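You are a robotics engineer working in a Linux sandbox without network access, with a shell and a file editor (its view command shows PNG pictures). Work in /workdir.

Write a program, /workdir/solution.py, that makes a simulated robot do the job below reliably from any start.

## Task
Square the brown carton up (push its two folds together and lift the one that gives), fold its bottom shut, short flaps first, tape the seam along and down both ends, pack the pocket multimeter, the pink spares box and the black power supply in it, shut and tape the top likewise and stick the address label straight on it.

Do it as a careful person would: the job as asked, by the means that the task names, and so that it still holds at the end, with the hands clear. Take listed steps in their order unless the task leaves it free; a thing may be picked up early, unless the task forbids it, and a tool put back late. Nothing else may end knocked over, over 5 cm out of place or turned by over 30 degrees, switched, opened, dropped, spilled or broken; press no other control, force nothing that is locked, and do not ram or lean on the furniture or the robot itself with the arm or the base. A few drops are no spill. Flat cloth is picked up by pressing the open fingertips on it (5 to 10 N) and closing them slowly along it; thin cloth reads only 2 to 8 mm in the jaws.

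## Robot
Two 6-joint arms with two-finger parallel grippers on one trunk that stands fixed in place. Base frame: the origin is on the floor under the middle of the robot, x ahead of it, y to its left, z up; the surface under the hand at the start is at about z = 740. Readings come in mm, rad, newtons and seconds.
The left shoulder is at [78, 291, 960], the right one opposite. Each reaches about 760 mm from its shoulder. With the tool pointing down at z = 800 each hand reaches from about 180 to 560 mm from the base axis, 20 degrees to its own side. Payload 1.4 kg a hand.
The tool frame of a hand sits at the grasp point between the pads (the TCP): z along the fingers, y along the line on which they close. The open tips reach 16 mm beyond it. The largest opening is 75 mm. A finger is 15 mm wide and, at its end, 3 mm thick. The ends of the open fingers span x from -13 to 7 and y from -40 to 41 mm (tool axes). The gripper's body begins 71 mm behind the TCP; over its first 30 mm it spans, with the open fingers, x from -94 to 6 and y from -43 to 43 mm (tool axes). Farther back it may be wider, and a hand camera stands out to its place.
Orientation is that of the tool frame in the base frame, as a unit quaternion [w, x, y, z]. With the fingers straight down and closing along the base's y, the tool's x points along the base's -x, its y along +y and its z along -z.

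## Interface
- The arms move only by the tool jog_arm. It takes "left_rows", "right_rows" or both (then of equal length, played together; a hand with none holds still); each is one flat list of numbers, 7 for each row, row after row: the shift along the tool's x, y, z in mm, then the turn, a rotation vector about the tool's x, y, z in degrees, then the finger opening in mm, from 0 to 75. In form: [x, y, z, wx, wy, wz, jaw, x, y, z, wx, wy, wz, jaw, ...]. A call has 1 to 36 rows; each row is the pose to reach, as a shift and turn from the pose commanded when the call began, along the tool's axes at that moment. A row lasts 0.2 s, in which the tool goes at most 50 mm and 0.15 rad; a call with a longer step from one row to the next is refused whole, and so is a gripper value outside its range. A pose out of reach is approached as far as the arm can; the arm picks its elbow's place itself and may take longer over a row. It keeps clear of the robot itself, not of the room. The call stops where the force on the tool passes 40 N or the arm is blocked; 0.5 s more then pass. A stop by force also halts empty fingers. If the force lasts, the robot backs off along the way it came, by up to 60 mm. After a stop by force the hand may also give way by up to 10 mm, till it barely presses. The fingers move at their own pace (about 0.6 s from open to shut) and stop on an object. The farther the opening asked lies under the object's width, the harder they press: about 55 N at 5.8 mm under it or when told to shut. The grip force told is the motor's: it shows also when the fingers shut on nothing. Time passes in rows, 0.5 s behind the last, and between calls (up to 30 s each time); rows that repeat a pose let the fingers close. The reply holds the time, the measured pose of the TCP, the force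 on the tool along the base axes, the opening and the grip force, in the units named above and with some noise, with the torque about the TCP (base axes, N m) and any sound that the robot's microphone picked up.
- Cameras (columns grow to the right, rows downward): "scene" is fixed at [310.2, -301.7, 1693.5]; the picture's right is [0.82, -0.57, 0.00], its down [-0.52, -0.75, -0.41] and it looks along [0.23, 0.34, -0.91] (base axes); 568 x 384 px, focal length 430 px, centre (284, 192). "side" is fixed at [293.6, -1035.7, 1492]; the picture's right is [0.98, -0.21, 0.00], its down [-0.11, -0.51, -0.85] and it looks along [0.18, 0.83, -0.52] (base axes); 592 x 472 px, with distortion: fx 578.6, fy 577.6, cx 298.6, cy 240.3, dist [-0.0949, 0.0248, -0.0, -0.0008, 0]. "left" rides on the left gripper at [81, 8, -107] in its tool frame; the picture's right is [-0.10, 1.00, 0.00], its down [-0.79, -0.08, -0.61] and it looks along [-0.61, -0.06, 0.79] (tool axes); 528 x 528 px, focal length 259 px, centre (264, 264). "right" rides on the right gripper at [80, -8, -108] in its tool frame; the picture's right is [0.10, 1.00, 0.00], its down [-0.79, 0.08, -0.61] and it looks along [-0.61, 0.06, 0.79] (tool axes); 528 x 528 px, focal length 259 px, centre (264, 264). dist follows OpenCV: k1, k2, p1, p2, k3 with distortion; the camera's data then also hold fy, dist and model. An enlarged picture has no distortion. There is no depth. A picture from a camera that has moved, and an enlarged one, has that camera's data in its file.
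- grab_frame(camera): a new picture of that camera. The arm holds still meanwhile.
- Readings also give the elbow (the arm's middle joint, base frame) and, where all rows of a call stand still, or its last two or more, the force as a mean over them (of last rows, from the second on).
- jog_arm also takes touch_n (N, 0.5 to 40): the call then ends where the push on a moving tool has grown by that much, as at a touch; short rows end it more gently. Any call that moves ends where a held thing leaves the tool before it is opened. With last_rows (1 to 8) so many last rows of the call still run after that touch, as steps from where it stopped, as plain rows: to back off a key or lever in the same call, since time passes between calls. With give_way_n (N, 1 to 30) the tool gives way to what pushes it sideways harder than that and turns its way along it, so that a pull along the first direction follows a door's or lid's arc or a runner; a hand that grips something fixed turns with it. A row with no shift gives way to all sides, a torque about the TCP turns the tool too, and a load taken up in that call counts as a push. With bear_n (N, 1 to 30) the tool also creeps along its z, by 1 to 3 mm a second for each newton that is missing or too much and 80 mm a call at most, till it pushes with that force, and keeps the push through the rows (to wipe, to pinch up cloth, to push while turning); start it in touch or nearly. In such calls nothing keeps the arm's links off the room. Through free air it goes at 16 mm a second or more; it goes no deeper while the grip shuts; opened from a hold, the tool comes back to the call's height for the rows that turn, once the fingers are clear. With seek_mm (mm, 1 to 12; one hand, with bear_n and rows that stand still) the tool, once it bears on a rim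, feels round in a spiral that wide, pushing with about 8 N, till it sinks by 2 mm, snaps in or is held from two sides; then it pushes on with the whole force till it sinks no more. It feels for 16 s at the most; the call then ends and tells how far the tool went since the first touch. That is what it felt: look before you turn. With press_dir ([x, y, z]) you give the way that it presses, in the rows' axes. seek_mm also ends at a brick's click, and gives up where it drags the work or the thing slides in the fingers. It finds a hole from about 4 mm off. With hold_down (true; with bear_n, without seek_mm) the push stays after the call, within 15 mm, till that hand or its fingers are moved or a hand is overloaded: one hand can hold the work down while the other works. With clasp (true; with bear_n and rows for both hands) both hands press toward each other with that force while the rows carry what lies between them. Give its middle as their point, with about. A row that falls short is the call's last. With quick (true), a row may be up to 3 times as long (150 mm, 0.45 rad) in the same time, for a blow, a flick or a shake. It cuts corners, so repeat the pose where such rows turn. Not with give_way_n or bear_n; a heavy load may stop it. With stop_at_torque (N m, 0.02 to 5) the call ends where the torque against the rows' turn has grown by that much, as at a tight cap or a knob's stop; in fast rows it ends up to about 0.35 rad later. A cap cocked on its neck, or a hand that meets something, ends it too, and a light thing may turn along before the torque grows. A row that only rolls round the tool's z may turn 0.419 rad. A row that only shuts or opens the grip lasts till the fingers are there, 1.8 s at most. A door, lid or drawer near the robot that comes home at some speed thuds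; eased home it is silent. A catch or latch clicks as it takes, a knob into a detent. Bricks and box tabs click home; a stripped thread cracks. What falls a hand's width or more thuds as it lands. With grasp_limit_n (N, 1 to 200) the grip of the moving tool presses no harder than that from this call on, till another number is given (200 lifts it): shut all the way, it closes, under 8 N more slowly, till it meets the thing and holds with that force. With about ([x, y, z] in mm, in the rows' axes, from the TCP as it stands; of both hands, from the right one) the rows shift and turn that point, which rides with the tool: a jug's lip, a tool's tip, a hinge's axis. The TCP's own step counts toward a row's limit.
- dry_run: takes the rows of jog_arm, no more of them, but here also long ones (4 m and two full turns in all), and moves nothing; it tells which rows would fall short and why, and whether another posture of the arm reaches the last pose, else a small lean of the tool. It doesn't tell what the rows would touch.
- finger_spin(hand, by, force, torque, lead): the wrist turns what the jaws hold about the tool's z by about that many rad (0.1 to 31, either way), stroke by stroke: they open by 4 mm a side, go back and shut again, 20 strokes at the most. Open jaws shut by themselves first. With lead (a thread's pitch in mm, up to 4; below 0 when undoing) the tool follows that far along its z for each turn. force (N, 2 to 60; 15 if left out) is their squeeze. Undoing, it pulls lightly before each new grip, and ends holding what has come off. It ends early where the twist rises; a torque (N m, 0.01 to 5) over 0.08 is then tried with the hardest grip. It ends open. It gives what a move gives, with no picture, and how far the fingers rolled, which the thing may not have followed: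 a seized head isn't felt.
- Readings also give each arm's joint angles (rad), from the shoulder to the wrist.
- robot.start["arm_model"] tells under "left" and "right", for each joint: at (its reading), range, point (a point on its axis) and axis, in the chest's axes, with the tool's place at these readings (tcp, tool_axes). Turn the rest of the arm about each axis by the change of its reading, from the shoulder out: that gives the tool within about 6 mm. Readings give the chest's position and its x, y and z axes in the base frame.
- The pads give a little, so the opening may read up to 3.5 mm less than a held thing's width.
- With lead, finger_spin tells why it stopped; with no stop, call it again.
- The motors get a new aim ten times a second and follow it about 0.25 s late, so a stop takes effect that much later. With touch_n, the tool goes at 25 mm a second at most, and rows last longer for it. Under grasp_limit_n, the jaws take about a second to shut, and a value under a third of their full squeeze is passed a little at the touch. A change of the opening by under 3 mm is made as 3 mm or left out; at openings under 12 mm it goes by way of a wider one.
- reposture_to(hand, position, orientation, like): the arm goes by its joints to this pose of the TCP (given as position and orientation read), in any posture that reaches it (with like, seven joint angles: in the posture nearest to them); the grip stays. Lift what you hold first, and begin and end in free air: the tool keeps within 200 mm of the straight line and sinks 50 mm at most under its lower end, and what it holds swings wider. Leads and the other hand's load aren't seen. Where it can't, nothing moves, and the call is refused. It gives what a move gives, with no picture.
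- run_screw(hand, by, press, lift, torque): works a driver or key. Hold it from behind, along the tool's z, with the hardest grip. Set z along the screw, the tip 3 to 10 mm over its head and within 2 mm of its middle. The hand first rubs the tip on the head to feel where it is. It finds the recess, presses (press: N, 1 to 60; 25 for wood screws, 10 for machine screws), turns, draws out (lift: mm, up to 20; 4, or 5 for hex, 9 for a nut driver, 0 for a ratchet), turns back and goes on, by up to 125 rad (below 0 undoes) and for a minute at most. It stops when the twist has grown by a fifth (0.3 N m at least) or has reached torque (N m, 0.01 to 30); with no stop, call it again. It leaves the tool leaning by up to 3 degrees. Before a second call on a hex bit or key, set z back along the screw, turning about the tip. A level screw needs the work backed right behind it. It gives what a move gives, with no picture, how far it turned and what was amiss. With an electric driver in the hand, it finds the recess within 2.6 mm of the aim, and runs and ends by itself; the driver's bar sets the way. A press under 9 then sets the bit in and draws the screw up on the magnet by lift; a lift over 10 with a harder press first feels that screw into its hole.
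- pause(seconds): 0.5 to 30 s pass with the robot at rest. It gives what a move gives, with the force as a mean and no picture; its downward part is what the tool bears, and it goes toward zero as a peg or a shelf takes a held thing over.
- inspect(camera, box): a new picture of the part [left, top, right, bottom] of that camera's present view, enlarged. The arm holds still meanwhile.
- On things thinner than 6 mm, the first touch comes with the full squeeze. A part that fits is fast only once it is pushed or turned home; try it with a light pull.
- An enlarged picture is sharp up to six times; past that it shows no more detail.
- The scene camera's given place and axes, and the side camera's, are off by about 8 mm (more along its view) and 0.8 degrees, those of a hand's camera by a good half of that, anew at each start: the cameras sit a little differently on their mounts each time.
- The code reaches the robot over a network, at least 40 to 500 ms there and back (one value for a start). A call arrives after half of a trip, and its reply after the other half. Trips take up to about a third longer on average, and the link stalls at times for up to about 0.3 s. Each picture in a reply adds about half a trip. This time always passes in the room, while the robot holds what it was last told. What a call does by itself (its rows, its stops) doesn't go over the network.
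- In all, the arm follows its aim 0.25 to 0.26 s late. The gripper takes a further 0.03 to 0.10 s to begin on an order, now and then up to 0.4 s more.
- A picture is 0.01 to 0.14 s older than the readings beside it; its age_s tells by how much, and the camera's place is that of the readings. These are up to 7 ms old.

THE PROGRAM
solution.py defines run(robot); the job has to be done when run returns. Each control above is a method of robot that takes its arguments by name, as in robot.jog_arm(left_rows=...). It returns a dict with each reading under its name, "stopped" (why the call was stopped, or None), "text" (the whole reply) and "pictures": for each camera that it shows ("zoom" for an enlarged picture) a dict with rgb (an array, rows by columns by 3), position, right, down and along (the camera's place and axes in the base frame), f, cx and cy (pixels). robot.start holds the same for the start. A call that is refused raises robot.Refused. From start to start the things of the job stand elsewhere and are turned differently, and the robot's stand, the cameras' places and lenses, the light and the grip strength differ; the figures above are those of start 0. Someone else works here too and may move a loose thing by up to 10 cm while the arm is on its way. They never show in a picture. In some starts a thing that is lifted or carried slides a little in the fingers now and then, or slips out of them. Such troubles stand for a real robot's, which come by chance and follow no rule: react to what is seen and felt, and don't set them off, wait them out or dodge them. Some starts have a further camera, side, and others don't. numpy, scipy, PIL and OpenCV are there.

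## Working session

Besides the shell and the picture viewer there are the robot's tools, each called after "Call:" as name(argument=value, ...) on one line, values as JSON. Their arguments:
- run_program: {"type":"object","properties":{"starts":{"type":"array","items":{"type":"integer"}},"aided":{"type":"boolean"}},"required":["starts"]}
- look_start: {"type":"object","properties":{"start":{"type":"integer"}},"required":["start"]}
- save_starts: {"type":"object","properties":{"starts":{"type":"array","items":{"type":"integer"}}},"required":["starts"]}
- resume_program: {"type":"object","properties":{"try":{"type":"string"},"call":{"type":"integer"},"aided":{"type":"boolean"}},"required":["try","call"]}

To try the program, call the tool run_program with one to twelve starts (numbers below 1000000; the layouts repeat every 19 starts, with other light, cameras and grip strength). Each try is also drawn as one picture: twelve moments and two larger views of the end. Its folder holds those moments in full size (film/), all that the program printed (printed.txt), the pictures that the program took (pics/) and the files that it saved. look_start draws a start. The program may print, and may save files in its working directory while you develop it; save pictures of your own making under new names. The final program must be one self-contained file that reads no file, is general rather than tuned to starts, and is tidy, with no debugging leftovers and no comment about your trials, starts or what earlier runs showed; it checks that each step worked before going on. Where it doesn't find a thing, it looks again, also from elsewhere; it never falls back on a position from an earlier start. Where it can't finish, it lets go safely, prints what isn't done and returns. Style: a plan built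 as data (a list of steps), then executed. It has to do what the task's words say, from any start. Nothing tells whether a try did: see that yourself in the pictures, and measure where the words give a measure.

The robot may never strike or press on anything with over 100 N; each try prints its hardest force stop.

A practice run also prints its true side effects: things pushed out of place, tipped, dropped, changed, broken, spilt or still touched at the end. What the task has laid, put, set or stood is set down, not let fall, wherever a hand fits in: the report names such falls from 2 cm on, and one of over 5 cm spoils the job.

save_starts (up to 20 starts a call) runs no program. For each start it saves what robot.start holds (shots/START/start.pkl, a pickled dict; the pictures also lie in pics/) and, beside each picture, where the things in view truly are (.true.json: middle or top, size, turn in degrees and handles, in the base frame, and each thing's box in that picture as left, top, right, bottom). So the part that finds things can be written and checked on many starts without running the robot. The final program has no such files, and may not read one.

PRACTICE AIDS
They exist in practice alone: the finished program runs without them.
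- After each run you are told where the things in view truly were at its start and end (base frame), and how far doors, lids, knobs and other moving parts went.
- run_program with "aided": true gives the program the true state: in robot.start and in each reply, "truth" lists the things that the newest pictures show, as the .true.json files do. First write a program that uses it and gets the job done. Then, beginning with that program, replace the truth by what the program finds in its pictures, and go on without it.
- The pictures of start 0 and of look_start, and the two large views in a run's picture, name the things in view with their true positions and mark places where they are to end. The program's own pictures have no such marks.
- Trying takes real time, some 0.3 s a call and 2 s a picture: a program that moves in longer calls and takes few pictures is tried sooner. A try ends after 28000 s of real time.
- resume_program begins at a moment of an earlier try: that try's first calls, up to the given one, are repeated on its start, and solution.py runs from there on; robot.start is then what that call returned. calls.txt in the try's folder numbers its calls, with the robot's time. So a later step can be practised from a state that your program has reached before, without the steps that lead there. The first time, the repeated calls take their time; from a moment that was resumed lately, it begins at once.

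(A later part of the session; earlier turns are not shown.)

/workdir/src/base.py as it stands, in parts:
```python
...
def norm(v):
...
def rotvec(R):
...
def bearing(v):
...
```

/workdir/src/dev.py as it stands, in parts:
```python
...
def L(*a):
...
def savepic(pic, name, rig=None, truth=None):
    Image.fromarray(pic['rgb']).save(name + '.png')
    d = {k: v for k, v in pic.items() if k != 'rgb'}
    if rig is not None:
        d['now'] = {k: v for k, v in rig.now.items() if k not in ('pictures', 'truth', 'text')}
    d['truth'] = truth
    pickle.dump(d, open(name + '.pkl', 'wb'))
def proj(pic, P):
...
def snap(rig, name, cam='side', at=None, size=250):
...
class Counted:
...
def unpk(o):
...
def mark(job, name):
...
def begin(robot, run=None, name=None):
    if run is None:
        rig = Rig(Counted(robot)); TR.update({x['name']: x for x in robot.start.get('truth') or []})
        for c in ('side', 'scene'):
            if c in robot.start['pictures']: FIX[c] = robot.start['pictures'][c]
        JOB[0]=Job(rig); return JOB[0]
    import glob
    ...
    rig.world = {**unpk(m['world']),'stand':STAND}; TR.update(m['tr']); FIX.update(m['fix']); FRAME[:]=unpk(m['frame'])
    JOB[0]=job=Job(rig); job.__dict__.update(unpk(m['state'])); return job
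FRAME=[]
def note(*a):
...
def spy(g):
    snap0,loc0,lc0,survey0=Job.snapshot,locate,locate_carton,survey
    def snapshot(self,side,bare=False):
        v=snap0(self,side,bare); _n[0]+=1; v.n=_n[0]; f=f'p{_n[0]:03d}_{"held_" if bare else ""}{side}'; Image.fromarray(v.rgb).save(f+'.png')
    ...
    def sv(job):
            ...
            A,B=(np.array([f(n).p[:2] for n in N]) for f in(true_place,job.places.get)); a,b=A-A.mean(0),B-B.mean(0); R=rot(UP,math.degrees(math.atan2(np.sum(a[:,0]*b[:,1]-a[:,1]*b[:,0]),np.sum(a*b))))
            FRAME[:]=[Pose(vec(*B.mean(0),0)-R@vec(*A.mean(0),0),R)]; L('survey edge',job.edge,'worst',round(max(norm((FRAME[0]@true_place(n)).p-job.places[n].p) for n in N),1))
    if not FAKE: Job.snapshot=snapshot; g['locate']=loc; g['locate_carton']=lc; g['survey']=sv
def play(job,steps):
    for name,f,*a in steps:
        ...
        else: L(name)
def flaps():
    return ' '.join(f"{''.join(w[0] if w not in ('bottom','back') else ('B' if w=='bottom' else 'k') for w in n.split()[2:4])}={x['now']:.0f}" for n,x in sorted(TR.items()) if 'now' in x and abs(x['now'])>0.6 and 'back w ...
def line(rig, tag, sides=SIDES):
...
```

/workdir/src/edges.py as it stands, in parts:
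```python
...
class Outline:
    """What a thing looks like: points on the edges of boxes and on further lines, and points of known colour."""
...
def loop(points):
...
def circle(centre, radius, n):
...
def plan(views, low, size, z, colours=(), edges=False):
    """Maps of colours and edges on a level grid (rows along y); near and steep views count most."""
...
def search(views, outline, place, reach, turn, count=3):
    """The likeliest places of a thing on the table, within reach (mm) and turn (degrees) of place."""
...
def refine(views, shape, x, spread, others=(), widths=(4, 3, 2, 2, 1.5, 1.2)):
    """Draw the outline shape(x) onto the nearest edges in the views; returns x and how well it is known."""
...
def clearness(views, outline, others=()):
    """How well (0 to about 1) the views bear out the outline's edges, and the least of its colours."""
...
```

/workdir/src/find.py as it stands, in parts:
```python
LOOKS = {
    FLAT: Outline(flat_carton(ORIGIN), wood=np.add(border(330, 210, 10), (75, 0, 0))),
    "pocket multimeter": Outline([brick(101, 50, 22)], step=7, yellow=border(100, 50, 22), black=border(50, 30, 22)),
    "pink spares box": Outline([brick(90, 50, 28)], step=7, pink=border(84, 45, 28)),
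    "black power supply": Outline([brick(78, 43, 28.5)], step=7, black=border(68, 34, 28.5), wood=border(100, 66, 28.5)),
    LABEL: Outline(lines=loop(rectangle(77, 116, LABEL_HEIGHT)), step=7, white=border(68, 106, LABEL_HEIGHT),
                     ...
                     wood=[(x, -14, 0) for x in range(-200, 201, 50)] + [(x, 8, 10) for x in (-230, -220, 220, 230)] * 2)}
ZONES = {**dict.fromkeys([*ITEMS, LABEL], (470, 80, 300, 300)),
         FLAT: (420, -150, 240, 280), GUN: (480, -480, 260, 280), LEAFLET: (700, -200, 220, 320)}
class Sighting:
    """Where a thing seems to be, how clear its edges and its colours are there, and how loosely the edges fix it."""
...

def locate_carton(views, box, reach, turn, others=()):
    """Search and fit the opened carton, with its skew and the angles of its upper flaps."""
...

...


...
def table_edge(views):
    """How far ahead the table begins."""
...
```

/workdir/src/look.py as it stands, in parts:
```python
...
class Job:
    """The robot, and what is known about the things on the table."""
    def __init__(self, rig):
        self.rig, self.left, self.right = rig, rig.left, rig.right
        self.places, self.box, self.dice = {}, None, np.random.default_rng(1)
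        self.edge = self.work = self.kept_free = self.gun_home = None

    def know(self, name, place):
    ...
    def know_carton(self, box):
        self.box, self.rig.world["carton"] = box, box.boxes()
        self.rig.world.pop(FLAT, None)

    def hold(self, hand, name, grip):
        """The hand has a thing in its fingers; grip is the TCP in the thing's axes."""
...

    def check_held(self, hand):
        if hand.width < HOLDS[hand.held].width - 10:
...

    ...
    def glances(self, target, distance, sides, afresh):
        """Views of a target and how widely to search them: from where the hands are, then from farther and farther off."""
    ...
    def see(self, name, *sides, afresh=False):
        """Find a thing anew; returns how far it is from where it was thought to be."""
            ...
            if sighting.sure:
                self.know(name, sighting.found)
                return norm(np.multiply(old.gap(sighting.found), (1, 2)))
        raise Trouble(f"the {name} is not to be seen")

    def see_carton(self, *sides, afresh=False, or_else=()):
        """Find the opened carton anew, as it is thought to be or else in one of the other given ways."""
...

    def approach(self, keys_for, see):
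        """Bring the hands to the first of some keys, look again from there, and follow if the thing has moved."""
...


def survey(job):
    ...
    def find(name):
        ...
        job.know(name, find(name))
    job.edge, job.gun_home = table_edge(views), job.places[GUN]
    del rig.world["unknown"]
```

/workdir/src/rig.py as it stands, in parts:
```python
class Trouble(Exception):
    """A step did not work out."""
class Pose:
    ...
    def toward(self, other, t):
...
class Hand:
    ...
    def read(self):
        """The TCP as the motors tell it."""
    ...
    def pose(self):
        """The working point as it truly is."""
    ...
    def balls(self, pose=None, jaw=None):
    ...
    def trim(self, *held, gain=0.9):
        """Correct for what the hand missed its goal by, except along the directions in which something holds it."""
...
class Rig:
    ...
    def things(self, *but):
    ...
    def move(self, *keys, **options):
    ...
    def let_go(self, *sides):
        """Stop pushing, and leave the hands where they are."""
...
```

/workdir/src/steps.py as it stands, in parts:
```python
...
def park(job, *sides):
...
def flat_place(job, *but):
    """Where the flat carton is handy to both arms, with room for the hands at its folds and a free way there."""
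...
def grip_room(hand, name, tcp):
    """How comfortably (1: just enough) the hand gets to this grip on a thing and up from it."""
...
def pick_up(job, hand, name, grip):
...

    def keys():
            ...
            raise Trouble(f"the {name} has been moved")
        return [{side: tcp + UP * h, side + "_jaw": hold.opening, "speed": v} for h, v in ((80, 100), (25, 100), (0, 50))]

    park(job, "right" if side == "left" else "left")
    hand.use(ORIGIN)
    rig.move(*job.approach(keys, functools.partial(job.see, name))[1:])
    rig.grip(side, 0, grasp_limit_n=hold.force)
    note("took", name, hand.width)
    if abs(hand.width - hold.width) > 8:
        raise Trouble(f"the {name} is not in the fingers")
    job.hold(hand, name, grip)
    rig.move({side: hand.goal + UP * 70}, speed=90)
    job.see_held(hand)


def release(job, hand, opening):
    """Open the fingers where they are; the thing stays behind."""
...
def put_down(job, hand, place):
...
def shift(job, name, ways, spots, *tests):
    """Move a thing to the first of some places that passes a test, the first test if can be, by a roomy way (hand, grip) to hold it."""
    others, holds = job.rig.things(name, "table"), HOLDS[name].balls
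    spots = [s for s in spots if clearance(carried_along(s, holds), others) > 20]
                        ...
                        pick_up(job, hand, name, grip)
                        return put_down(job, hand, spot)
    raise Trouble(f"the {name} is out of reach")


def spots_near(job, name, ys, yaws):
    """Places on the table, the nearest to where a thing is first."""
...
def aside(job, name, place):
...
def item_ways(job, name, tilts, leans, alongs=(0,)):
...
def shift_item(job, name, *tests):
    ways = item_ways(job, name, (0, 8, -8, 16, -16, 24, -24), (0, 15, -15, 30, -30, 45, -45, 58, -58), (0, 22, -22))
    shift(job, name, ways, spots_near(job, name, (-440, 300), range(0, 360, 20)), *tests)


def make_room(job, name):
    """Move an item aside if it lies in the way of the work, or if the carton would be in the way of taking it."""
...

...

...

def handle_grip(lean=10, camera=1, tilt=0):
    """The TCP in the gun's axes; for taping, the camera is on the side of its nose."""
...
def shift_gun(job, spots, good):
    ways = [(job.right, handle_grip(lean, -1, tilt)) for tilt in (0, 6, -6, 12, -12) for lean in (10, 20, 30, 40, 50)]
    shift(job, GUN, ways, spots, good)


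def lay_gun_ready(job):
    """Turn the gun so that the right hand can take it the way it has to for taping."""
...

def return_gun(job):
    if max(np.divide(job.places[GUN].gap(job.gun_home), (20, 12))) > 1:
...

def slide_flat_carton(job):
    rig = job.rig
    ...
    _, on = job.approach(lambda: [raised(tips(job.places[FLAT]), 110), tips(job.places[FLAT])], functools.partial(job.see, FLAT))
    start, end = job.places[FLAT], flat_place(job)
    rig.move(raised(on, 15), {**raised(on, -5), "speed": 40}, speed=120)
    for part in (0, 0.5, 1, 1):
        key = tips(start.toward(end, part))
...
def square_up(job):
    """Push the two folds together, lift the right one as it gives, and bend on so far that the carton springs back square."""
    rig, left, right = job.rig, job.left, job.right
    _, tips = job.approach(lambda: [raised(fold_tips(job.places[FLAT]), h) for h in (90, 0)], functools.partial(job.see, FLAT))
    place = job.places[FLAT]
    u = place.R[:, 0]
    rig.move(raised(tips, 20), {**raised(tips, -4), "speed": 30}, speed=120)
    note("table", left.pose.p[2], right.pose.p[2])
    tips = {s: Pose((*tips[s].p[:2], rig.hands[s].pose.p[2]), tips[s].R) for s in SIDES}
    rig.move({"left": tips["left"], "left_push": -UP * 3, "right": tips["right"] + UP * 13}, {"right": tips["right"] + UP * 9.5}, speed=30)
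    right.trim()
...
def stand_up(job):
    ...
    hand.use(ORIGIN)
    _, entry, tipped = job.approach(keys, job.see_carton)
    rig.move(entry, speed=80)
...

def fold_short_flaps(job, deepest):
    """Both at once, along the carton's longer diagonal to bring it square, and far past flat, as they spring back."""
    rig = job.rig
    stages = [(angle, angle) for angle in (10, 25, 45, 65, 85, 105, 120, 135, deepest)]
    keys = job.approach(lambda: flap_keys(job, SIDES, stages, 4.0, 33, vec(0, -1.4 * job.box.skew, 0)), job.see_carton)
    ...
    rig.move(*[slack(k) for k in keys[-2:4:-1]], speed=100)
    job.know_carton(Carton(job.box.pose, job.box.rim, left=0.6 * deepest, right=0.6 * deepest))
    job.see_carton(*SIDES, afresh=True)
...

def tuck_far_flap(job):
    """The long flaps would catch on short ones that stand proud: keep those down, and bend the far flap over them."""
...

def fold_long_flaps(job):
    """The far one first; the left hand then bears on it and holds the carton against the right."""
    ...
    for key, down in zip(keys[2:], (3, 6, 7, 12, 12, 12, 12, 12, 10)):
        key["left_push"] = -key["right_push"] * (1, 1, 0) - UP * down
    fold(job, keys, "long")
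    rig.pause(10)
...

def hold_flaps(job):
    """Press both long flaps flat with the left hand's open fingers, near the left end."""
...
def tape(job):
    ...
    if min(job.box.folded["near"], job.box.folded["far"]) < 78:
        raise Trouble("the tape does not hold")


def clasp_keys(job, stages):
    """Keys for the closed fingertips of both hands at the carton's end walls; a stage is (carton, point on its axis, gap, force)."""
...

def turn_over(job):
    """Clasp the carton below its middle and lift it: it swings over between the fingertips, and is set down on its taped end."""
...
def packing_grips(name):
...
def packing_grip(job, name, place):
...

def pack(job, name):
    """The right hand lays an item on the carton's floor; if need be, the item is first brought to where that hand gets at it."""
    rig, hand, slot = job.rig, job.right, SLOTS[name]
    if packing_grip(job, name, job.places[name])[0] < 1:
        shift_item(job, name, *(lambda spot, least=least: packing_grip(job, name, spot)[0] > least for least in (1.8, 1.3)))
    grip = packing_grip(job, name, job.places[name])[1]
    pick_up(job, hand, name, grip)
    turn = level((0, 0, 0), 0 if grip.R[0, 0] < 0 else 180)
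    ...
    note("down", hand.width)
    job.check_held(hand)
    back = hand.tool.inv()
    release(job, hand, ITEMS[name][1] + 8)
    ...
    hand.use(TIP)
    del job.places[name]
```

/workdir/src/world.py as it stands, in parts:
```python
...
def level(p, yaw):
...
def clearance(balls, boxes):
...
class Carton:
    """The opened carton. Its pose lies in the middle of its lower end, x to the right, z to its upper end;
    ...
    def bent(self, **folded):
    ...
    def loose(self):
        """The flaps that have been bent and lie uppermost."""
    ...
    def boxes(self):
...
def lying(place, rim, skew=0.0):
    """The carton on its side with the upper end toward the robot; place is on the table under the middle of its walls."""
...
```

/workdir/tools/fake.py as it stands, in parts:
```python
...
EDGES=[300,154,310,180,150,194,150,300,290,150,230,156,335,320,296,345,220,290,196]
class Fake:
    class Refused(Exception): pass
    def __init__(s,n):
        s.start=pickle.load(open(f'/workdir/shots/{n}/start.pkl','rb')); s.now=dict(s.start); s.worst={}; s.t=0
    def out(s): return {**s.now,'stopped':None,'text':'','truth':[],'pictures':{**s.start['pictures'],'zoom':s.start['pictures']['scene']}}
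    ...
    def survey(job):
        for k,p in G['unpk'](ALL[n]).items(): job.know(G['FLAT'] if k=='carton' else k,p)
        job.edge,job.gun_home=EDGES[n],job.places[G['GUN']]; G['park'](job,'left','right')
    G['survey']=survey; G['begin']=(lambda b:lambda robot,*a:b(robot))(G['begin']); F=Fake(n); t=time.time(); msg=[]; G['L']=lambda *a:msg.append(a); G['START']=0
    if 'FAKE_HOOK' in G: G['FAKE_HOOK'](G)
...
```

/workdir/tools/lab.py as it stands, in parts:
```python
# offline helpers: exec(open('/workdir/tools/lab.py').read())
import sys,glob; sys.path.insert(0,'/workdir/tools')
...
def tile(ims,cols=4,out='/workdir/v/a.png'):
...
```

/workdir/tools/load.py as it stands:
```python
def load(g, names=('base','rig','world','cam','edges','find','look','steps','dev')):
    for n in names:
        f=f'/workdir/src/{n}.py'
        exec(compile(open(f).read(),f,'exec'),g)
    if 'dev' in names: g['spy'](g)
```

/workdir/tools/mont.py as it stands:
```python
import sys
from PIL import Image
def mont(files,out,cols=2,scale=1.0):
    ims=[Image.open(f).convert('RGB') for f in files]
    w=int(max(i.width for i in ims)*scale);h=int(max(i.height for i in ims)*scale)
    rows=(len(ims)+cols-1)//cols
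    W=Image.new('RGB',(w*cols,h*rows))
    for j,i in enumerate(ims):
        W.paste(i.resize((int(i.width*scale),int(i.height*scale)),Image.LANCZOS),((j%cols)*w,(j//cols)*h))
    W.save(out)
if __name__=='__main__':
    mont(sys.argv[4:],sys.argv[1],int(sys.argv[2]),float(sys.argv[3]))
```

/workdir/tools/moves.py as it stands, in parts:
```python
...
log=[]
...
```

```bash
cd /workdir; cat > /tmp/w/b.py <<'E'
exec(open('/workdir/tools/lab.py').read())
ims=[]
for n in range(19):
    s=pickle.load(open(f'/workdir/shots/{n}/start.pkl','rb')); p=s['pictures']['scene']
    y,x=np.meshgrid(np.arange(600,-900,-5.),np.arange(1000,100,-5.)); uv=proj(p,np.dstack([x,y,x*0+740])).astype(np.float32)
    im=cv2.remap(np.ascontiguousarray(p['rgb']),uv[...,0],uv[...,1],cv2.INTER_LINEAR)
    for yy in (300,0,-700): im[::4,(600-yy)//5]=(0,255,0)
    cv2.putText(im,str(n),(3,18),0,0.6,(255,255,0),2); ims.append(im)
tile(ims,5)
E
python3 /tmp/w/b.py
```

```text
(no output)
```

View /workdir/v/a.png

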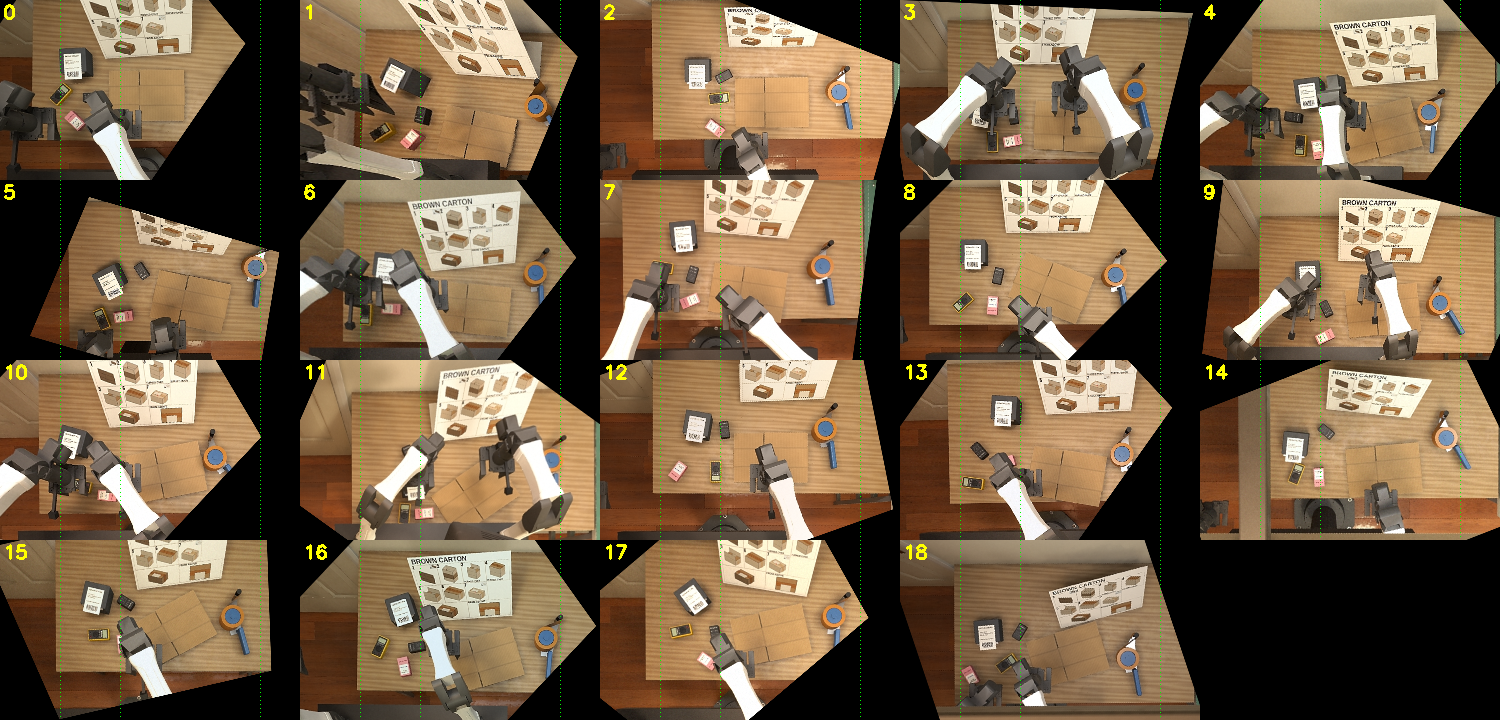

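```bash
cd /workdir; python3 tools/mont.py v/a.png 3 0.85 shots/14/pics/*scene.png shots/9/pics/*scene.png shots/11/pics/*scene.png; python3 -c "
import json
for n in (14,9,11): print(json.load(open(f'shots/{n}/pics/000_scene.json'))['position'])"
```

```text
[680.1, -31.9, 2188.8]
[59.4, -83.7, 2060.9]
[-42.4, 186.0, 2024.2]
```

View /workdir/v/a.png

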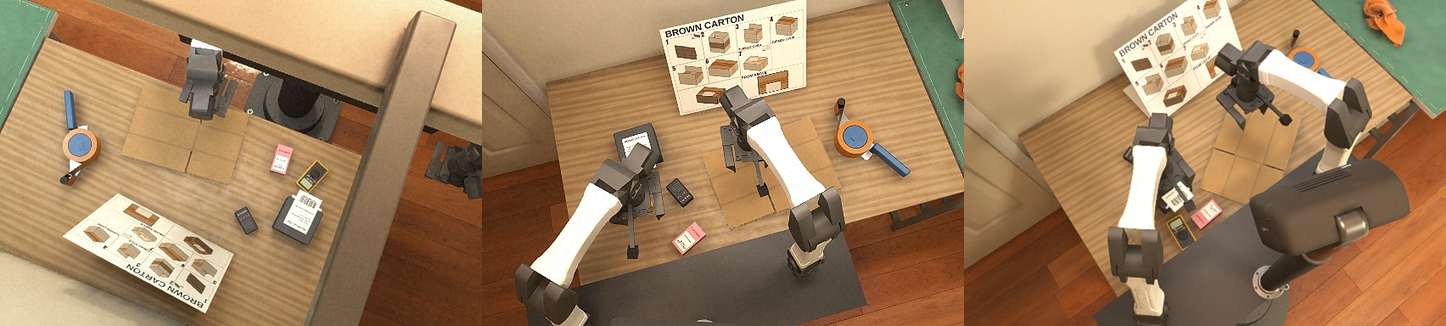

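```bash
cd /workdir
python3 - <<'E'
p='src/find.py'; s=open(p).read()
old=s[s.index('def locate_carton'):]
new='''def locate_held(view, outline, tcp, grip):
    """How a thing lies in the fingers, as the TCP in its axes: it can have slid along the pads and turned between them."""
    held, sightings = lambda x: Pose((x[0], x[3], x[1]), rot((0, 1, 0), x[2])) @ grip.inv(), []
    shape = lambda x: outline.at(tcp @ held(x))
    for seed in itertools.product((0, -9, 9), repeat=3):
        x, doubt = refine([view], shape, (*seed, 0), (3, 3, 3, 1), (), (12, 8, 5, 3, 2))
        sightings.append(Sighting(held(x).inv(), clearness([view], shape(x))[0] - norm(x) / 150, 1.0, doubt / 5))
    return max(sightings, key=lambda s: s.edges)


def locate_carton(views, box, reach, turn, others=(), trust=1.0):
    """Search and fit the opened carton, with its skew and the angles of its upper flaps; trust is how sure those are."""
    stance, sightings = box.place.inv() @ box.pose, []
    for spot in [box.place] + search(views, Outline(box.moved(stance).boxes()), box.place, reach, turn, 2):
        def put(x):
            place = spot @ level((x[0], x[1], 0), x[2])
            return Carton(place if box.stands else lying(place, box.rim, x[3]).pose, box.rim, x[3], **dict(zip(box.folded, x[4:])))

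        shape = lambda x: Outline(put(x).boxes(), step=10)
        spread = [6, 6, 3, 3] + [6 if name in box.loose() else 2 for name in box.folded]
        x, _ = refine(views, shape, [0, 0, 0, box.skew, *box.folded.values()], spread, others, (7, 5, 4, 3))
        found = put(x).bent(**box.folded)
        for name in box.loose() if trust == 1 else ("far", "near", *SIDES):
            if name not in SIDES or found.folded["far"] < 15:
                found = found.bent(**{name: flap_angle(views, found, name, others, trust)})
        x, doubt = refine(views, shape, [*x[:4], *found.folded.values()], spread, others, (2.5, 2, 1.5, 1.2))
        sightings.append(Sighting(put(x), *clearness(views, shape(x), others), doubt))
    return max(sightings, key=lambda s: s.merit - box.place.gap(s.found.place)[0] / 2000)


def flap_angle(views, box, name, others, trust):
    """The angle at which the edges of a flap show best, its free edge above all; in doubt, the one that is expected."""
    others = [*others, *(b for b in box.boxes() if np.any(b.pose.p != box.leaf(name).pose.p))]

    def merit(angle):
        leaf = box.leaf(name, angle)
        end = Outline(lines=[leaf.pose @ (leaf.half * [(-1, y, 1), (1, y, 1)]) for y in (-1, 1)], step=8)
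        shown = (clearness(views, end, [leaf, *others])[0] + clearness(views, Outline([leaf], step=8), others)[0]) / 1.5
        return shown - trust * np.clip(abs(angle - box.folded[name]) - 5, 0, 25) / 100

    return max(np.arange(0.0, 110.0 if name in SIDES else 91.0, 2.5), key=merit)


def table_edges(views):
    """How far ahead the table begins, and how far to the left it ends."""
    def wooden(low, size, share, axis):
        return np.quantile(plan(views, low, size, TABLE, ["wood"])["wood"][..., 0], share, axis=axis) > 0.4

    near = 130 + PIXEL * np.argmax(np.cumsum(0.5 - np.append(False, wooden(vec(130, -400), (200, 300), 0.5, 0))))
    return near, 150 + PIXEL * np.argmax(np.cumsum(wooden(vec(near + 20, 150), (190, 150), 0.75, 1) - 0.5))
'''
s=s.replace(old,new)
s=s.replace('''ZONES = {''','''CLOSE_LOOKS = {**{name: Outline(LOOKS[name].boxes, step=3) for name in ITEMS},
               GUN: Outline(LOOKS[GUN].boxes, loop(circle(UP * 55, 37, 120)) + loop(circle(UP * 55, 53.7, 160)), step=2)}
ZONES = {''')
open(p,'w').write(s)

p='src/look.py'; s=open(p).read()
s=s.replace('''        self.edge = self.work = self.kept_free = self.gun_home = None
''','''        self.edge = self.brink = self.work = self.kept_free = self.gun_home = None
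        self.doubted, self.taped, self.packed, self.labelled = set(), set(), set(), False
''')
old=s[s.index('    def check_held'):s.index('    def snapshot')]
new='''    def still_holds(self, hand):
        return hand.width > HOLDS[hand.held].width - 10

    def see_held(self, hand):
        """Find how the thing lies in the fingers now, and go by that if it has slid."""
        if not self.still_holds(hand):
            raise Trouble(f"the {hand.held} has slipped out of the fingers")
        grip = HOLDS[hand.held].point @ hand.tool.inv()
        sighting = locate_held(self.snapshot(hand.side, bare=True), CLOSE_LOOKS[hand.held], hand.pose @ hand.tool.inv(), grip)
        note("held", sighting.edges * 100, (sighting.found.inv() @ grip).p, np.degrees(rotvec(sighting.found.R.T @ grip.R))[1])
        if sighting.sure and max(grip.gap(sighting.found)) > 4:
            self.hold(hand, hand.held, sighting.found)

'''
s=s.replace(old,new)
s=s.replace('''                self.know(name, sighting.found)
''','''                self.know(name, sighting.found)
                self.doubted.discard(name)
''')
old=s[s.index('    def see_carton'):s.index('    def approach')]
new='''    def see_carton(self, *sides, afresh=False, or_else=(), trust=1.0):
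        """Find the opened carton anew, as it is thought to be or else in one of the other given ways."""
        old, others = self.box, self.rig.things("carton", "table")
        for views, reach, turn in self.glances(old.place.p + UP * 110, 370, sides, afresh):
            sighting = max((locate_carton(views, box, reach, min(turn, 90), others, trust) for box in (old, *or_else)),
                           key=lambda s: s.merit)
            if sighting.sure and sighting.edges > 0.33:
                self.know_carton(sighting.found)
                return norm(np.multiply(old.pose.gap(self.box.pose), (1, 2)))
        raise Trouble("the carton is not to be seen")

    def in_place(self):
        """Whether the carton stands where the hands can work on it."""
        work, place = self.work[self.box.rim], self.box.place
        nearer = (work @ vec(-310, 0, 0) - place @ vec(-310, 0, 0))[0] if self.box.rim == ON_BOTTOM and len(self.taped) < 2 else 0
        return self.box.stands and max(np.divide(work.gap(place), (28, 10))) < 1 and nearer < 13

    def follow_carton(self, *sides):
        moved = self.see_carton(*sides)
        if moved > 10 and not self.in_place():
            raise Trouble("the carton has been moved")
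        return moved

'''
s=s.replace(old,new)
s=s.replace("job.edge, job.gun_home = table_edge(views), job.places[GUN]","(job.edge, job.brink), job.gun_home = table_edges(views), job.places[GUN]")
open(p,'w').write(s)

p='src/steps.py'; s=open(p).read()
s=s.replace('''    park(job, "right" if side == "left" else "left")
    hand.use(ORIGIN)
    rig.move(*job.approach(keys, functools.partial(job.see, name))[1:])
''','''    park(job, "right" if side == "left" else "left")
    hand.use(ORIGIN)
    _, above, down = job.approach(keys, functools.partial(job.see, name))
    job.doubted.add(name)
    rig.move(above, rest=0)
    rig.move(down, touch_n=15)
''').replace("((80, 100), (25, 100), (0, 50))","((80, 100), (40, 100), (0, 25))")
s=s.replace('''    job.see_held(hand)
    rig.move({hand.side: rest + UP * 15}''','''    job.see_held(hand)
    rig.move({hand.side: rest + UP * 50}, {hand.side: rest + UP * 15}''')
s=s.replace("spots_near(job, name, (-440, 300), range(0, 360, 20))","spots_near(job, name, (-440, int(job.brink) - 50), range(0, 360, 20))")
old=s[s.index('def make_room'):s.index('def handle_grip')]
new='''def make_room(job):
    """Move the items aside that lie in the way of the work and, if that can be done, those that the carton would be in the way of."""
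    carton = Carton(job.work[ON_BOTTOM], ON_BOTTOM).boxes()

    def fine(name, ways, margin, place):
        return aside(job, name, place) > margin and any(
            grip_room(hand, name, place @ grip) > 1.4 + margin / 30 and clearance(hand.balls(place @ grip @ hand.tool, 75), carton) > 12
            for hand, grip in ways)

    for name in sorted(ITEMS, key=lambda name: abs(job.places[name].p[0] - 450)):
        upright, packing = item_ways(job, name, (0,), (0, 20, -20, 40, -40)), [(job.right, g) for g in packing_grips(name)]
        if not fine(name, item_ways(job, name, (0, 12, -12, 24, -24), range(-45, 46, 15)), 0, job.places[name]):
            tests = [functools.partial(fine, name, ways, margin) for ways, margin in ((packing, 15), (upright, 15), (upright, 4))]
            if not shift_item(job, name, *tests) and aside(job, name, job.places[name]) < -10:
                raise Trouble(f"there is no other place for the {name}")
    job.tidy = True


'''
s=s.replace(old,new)
s=s.replace('''                        return put_down(job, hand, spot)
    raise Trouble(f"the {name} is out of reach")
''','''                        put_down(job, hand, spot)
                        return True
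    return False
''').replace('''by a roomy way (hand, grip) to hold it."""''','''by a roomy way (hand, grip) to hold it.
    Tells whether there was such a place."""''')
s=s.replace("    shift(job, name, ways, spots_near(","    return shift(job, name, ways, spots_near(")
s=s.replace('''    shift(job, GUN, ways, spots, good)
''','''    if not shift(job, GUN, ways, spots, good):
        raise Trouble("the tape gun is out of reach")
''')
old=s[s.index('def return_gun'):s.index('def slide_flat')]
new='''def gun_is_back(job):
    return max(np.divide(job.places[GUN].gap(job.gun_home), (32, 15))) < 1


def return_gun(job):
    shift_gun(job, [job.gun_home + vec(x, y, 0) for x, y in ((0, 0), (-15, 0), (0, -15), (0, 15), (-20, 15), (-20, -15))], bool)


'''
s=s.replace(old,new)
for f in ('def tuck_far_flap','def fold_short_flaps','def fold_long_flaps','def hold_flaps','def pack(','def turn_over'):
    i=s.index(f); j=s.index(', job.see_carton)',i); s=s[:j]+', job.follow_carton)'+s[j+len(', job.see_carton)'):]
s=s.replace('''        key["left_push"] = -key["right_push"] * (1, 1, 0) - UP * down
''','''        across = (key["left"].p - key["right"].p) * (1, 1, 0)
        across = across * (key["right_push"] @ job.box.t) / (across @ job.box.t)
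        key["left_push"], key["right_push"] = -across - UP * down, across + UP * key["right_push"][2]
''')
s=s.replace("def fold_short_flaps(job, deepest):","def fold_short_flaps(job):").replace("120, 135, deepest)]","120, 135, 143)]").replace("left=0.6 * deepest, right=0.6 * deepest","left=89, right=88")
s=s.replace('''def turn_over(job):''','''def slide_carton(job):
    """Clasp the standing carton by its ends and slide it to the work place."""
    stage = lambda box, gap, force: (box, box.at(0, 0, -40), gap, force)
    job.approach(lambda: clasp_keys(job, [stage(job.box, 40, 0)]), job.see_carton)
    box = job.box
    moved = lambda part: box.moved(box.pose.toward(job.work[box.rim], part))
    keys = clasp_keys(job, [stage(box, 15, 0), stage(box, -4, 0), *(stage(moved(k / 4), -4, 6) for k in range(5)),
                            stage(moved(1), 0, 0), stage(moved(1), 30, 0)])
    job.rig.move(*keys[:-2], speed=40, turn=15)
    for hand in (job.left, job.right):
        hand.trim(moved(1).u)
    job.rig.move(keys[-3], rest=3)
    note("slid")
    job.left.bias = job.right.bias = np.zeros(6)
    job.rig.move(*keys[-2:], speed=60)
    job.know_carton(moved(1))
    job.see_carton(*SIDES, afresh=True)


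def turn_over(job):''')
s=s.replace('''        raise Trouble("the tape does not hold")
''','''        raise Trouble("the tape does not hold")
    job.taped.add(job.box.rim)
''')
s=s.replace('''    if packing_grip(job, name, job.places[name])[0] < 1:
        shift_item(job, name, *(lambda spot, least=least: packing_grip(job, name, spot)[0] > least for least in (1.8, 1.3)))
''','''    if packing_grip(job, name, job.places[name])[0] < 1:
        if not shift_item(job, name, *(lambda spot, least=least: packing_grip(job, name, spot)[0] > least for least in (1.8, 1.3))):
            raise Trouble(f"the {name} is out of reach")
''')
s=s.replace("    job.check_held(hand)\n    back","    job.see_held(hand)\n    back")
s=s.replace("    del job.places[name]\n","    job.packed.add(name)\n    job.doubted.discard(name)\n    job.snapshot(\"right\")\n")
open(p,'w').write(s)
p='src/look.py'; s=open(p).read()
s=s.replace("self.doubted, self.taped, self.packed, self.labelled = set(), set(), set(), False","self.doubted, self.taped, self.packed = set(), set(), set()\n        self.tidy = self.labelled = False")
open(p,'w').write(s)
E
cat > src/plan.py <<'E'
def shut(job, rim):
    """How far one end of the carton is shut: 0 open, 1 short flaps in, 2 far flap bent, 3 long flaps in, 4 taped."""
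    folded = job.box.folded
    if rim in job.taped:
        return 4
    if folded["far"] > 12:
        return 3 if min(folded["near"], folded["far"]) > 36 else 2
    return int(min(folded["left"], folded["right"]) > 70)


Step = collections.namedtuple("Step", "name action done")


def shutting(end, rim):
    steps = ((f"fold the {end}'s short flaps", fold_short_flaps), (f"bend the {end}'s far flap over them", tuck_far_flap),
             (f"fold the {end}'s long flaps", fold_long_flaps), (f"tape the {end}", tape))
    return [Step(name, action, lambda job, k=k: shut(job, rim) > k) for k, (name, action) in enumerate(steps)]


def packing(name):
    return Step(f"pack the {name}", lambda job: pack(job, name), lambda job: name in job.packed)


PLAN = [Step("look the table over", survey, lambda job: job.edge is not None),
        Step("share the table out", share_out_table, lambda job: job.work),
        Step("lay the tape gun ready", lay_gun_ready, lambda job: job.box or gun_is_ready(job, job.places[GUN])),
        Step("make room", make_room, lambda job: job.tidy),
        Step("square the carton up", square_up, lambda job: job.box),
        Step("stand the carton up", stand_up, lambda job: job.box.stands),
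        Step("slide the carton to the work place", slide_carton, Job.in_place),
        *shutting("bottom", ON_FLAPS),
        Step("turn the carton over", turn_over, lambda job: job.box.rim == ON_BOTTOM),
        *map(packing, ITEMS),
        *shutting("top", ON_BOTTOM),
        Step("put the tape gun back", return_gun, gun_is_back),
        Step("stick the label on", stick_label, lambda job: job.labelled)]


def free_hands(job):
    """Stop pushing, set down what is still in the fingers, and park the hands."""
    rig = job.rig
    rig.let_go(*SIDES)
    for side, hand in rig.hands.items():
        if hand.held and not job.still_holds(hand):
            name, place = hand.held, release(job, hand, 0)
            job.know(name, level((*place.p[:2], TABLE), bearing(job.places[name].R[:, 0])))
            job.doubted.add(name)
        if not hand.held:
            hand.use(TIP)
            opening = min(hand.width + 14, 75) if hand.width > hand.jaw + 1.5 else hand.jaw
            rig.go({side + "_jaw": opening, "rows": 3}, {side: hand.goal @ Pose((0, 0, -25))}, speed=60)
    for side in sorted(SIDES, key=lambda side: -rig.hands[side].goal.p[2]):
        if not rig.hands[side].held:
            park(job, side)
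    for side, hand in rig.hands.items():
        if hand.held:
            put_down(job, hand, job.places[hand.held])
            park(job, side)


def take_stock(job):
    """Look afresh at all that may have changed."""
    if job.box:
        box = job.box
        ways = [Carton(box.place, box.rim), lying(box.place, box.rim), lying(box.place @ level((0, 0, 0), 180), box.rim)]
        job.see_carton(*SIDES, afresh=True, or_else=ways, trust=0.3)
    for name in sorted(job.doubted):
        job.see(name, *SIDES, afresh=True)


def carry_out(job, steps):
    """Always do the first step that is not done; after trouble, clear up and take stock first. Returns the steps left."""
    tries, upset = collections.Counter(), False
    while step := next((step for step in steps if not step.done(job)), None):
        tries[step] += 1
        if tries[step] > 6:
            return steps[steps.index(step):]
        job.attempt = tries[step] - 1
        try:
            if upset:
                free_hands(job)
                take_stock(job)
                tries[step], upset = tries[step] - 1, False
            else:
                step.action(job)
                done(job, step)
        except (Trouble, job.rig.robot.Refused) as trouble:
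            print(f"{step.name}: {trouble}")
            failed(job, step, trouble)
            upset = True
    return []


def run(robot):
    job = Job(Rig(robot))
    left = carry_out(job, PLAN)
    with contextlib.suppress(Trouble, robot.Refused):
        free_hands(job)
    print("Not done: " + "; ".join(step.name for step in left) if left else "The job is done.")
E
python3 - <<'E'
p='/workdir/src/steps.py'; s=open(p).read()
old=s[s.index('def lay_gun_ready'):s.index('def gun_is_back')]
new='''def gun_is_ready(job, place, margin=0):
    return grip_room(job.right, GUN, place @ handle_grip()) > 1 + margin / 20 and aside(job, GUN, place) > margin


def lay_gun_ready(job):
    """Turn the gun so that the right hand can take it the way it has to for taping."""
    if not gun_is_ready(job, job.places[GUN]):
        shift_gun(job, spots_near(job, GUN, (-640, -350), range(0, 100, 10)), lambda spot: gun_is_ready(job, spot, 15))


'''
s=s.replace(old,new)
s=s.replace('''    rig, left, right = job.rig, job.left, job.right
    _, tips = job.approach''','''    rig, left, right = job.rig, job.left, job.right
    job.doubted.add(FLAT)
    slide_flat_carton(job)
    _, tips = job.approach''')
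s=s.replace('''    place = job.places[FLAT]
    u = place.R[:, 0]
''','''    job.doubted.add(FLAT)
    place, height = job.places[FLAT], 9.5 + (0, 2, -2)[job.attempt % 3]
    u = place.R[:, 0]
''').replace('''tips["right"] + UP * 13}, {"right": tips["right"] + UP * 9.5}''','''tips["right"] + UP * (height + 3.5)}, {"right": tips["right"] + UP * height}''')
s=s.replace('''    job.doubted.add(FLAT)
    slide_flat_carton(job)''','''    slide_flat_carton(job)''').replace('''    start, end = job.places[FLAT], flat_place(job)
''','''    start, end = job.places[FLAT], flat_place(job)
    job.doubted.add(FLAT)
''')
s+='''

def stick_label(job):
    job.labelled = True
'''
open(p,'w').write(s)
p='/workdir/src/look.py'; s=open(p).read()
s=s.replace("        self.rig.world.pop(FLAT, None)\n","        self.rig.world.pop(FLAT, None)\n        self.doubted.discard(FLAT)\n")
s=s.replace("self.places, self.box, self.dice = {}, None, np.random.default_rng(1)","self.places, self.box, self.dice, self.attempt = {}, None, np.random.default_rng(1), 0")
open(p,'w').write(s)
p='/workdir/src/dev.py'; s=open(p).read()
old=s[s.index('def play(job'):s.index('def flaps')]
new='''MARKS=dict(zip([x.name for x in PLAN],'survey share gun room square stood slid short tuck long tape up pm pp ps short2 tuck2 long2 tape2 back label'.split()))
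class Stop(BaseException): pass
LAST=[None]; NT=[0,99]
def done(job,step):
    n=MARKS[step.name]
    if FAKE: L(n)
    else: mark(job,n)
    if n==LAST[0]: raise Stop
def failed(job,step,e):
    NT[0]+=1; L('TROUBLE',MARKS[step.name],e)
    if not FAKE: line(job.rig,'   at'); snap(job.rig,'trouble','scene'); mark(job,f'trouble{NT[0]}')
    if NT[0]>=NT[1] or FAKE: raise Stop
def play(job,last=None,troubles=99,upset=False):
    LAST[0]=last; NT[:]=0,troubles
    try:
        if upset: free_hands(job); take_stock(job)
        left=carry_out(job,PLAN); L('LEFT',[MARKS[x.name] for x in left]); free_hands(job)
    except Stop: pass
    except Exception:
        import traceback
        if FAKE: raise
        L(traceback.format_exc(limit=-4))
'''
s=s.replace(old,new)
s=s.replace("L('survey edge',job.edge,","L('survey edge',job.edge,job.brink,")
s=s.replace("JOB[0]=job=Job(rig); job.__dict__.update(unpk(m['state'])); return job","JOB[0]=job=Job(rig); job.__dict__.update(unpk(m['state'])); job.brink=job.brink or 300; return job")
open(p,'w').write(s)
p='/workdir/tools/load.py'; s=open(p).read(); open(p,'w').write(s.replace("'steps','dev'","'steps','plan','dev'"))
p='/workdir/tools/fake.py'; s=open(p).read()
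s=s.replace("job.edge,job.gun_home=EDGES[n],","job.brink,job.edge,job.gun_home=BRINKS[n],EDGES[n],").replace("class Fake:","BRINKS=[440,330,335,370,300,255,380,490,455,305,405,340,335,350,250,320,320,370,330]\nclass Fake:")
s=s.replace("G['survey']=survey;","G['PLAN'][0]=G['PLAN'][0]._replace(action=survey);")
open(p,'w').write(s)
E
cat > tools/go.py <<'E'
# go.py LAST NTROUBLES [RUN MARK [extra code]]: write the dev solution.py (from the start, or resumed at a mark) and print the call number
import sys,re,glob
a=sys.argv[1:]; src="import sys; sys.path.insert(0,'/workdir/tools')\nfrom load import load; load(globals())\ndef run(robot):\n"
if len(a)<3: src+=f"    play(begin(robot),'{a[0]}',{a[1]})\n"
else:
    src+=f"    job=begin(robot,'{a[2]}','{a[3]}'); {a[4] if a[4:] else 'pass'}\n    play(job,'{a[0]}',{a[1]},{a[3].startswith('trouble')})\n"
    print(re.findall(f'MARK {a[3]} call \\d+',open(glob.glob(f'/workdir/runs/{a[2]}*/log.txt')[0]).read()))
open('/workdir/solution.py','w').write(src)
E
python3 tools/go.py end 9; (timeout 280 python3 tools/fake.py 0 2 > /tmp/w/f1.txt 2>&1 & timeout 280 python3 tools/fake.py 14 7 > /tmp/w/f2.txt 2>&1; wait); cat /tmp/w/f1.txt /tmp/w/f2.txt | cut -c1-170
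```

```text
0 979s cpu30 [ 410. -170.] 
2 1054s cpu33 [ 420. -170.]  
     put_down:121 l hits address label -1 (549, 158, 828, 15) 
     put_down:123 l hits address label -7 (549, 158, 818, 15) 
     pick_up:104 l hits address label -1 (549, 157, 829, 15)
make room: there is no other place for the pink spares box
14 30s cpu4 [ 416. -170.]  ('TROUBLE', 'room', Trouble('there is no other place for the pink spares box'))
7 990s cpu31 [ 410. -170.] 
```

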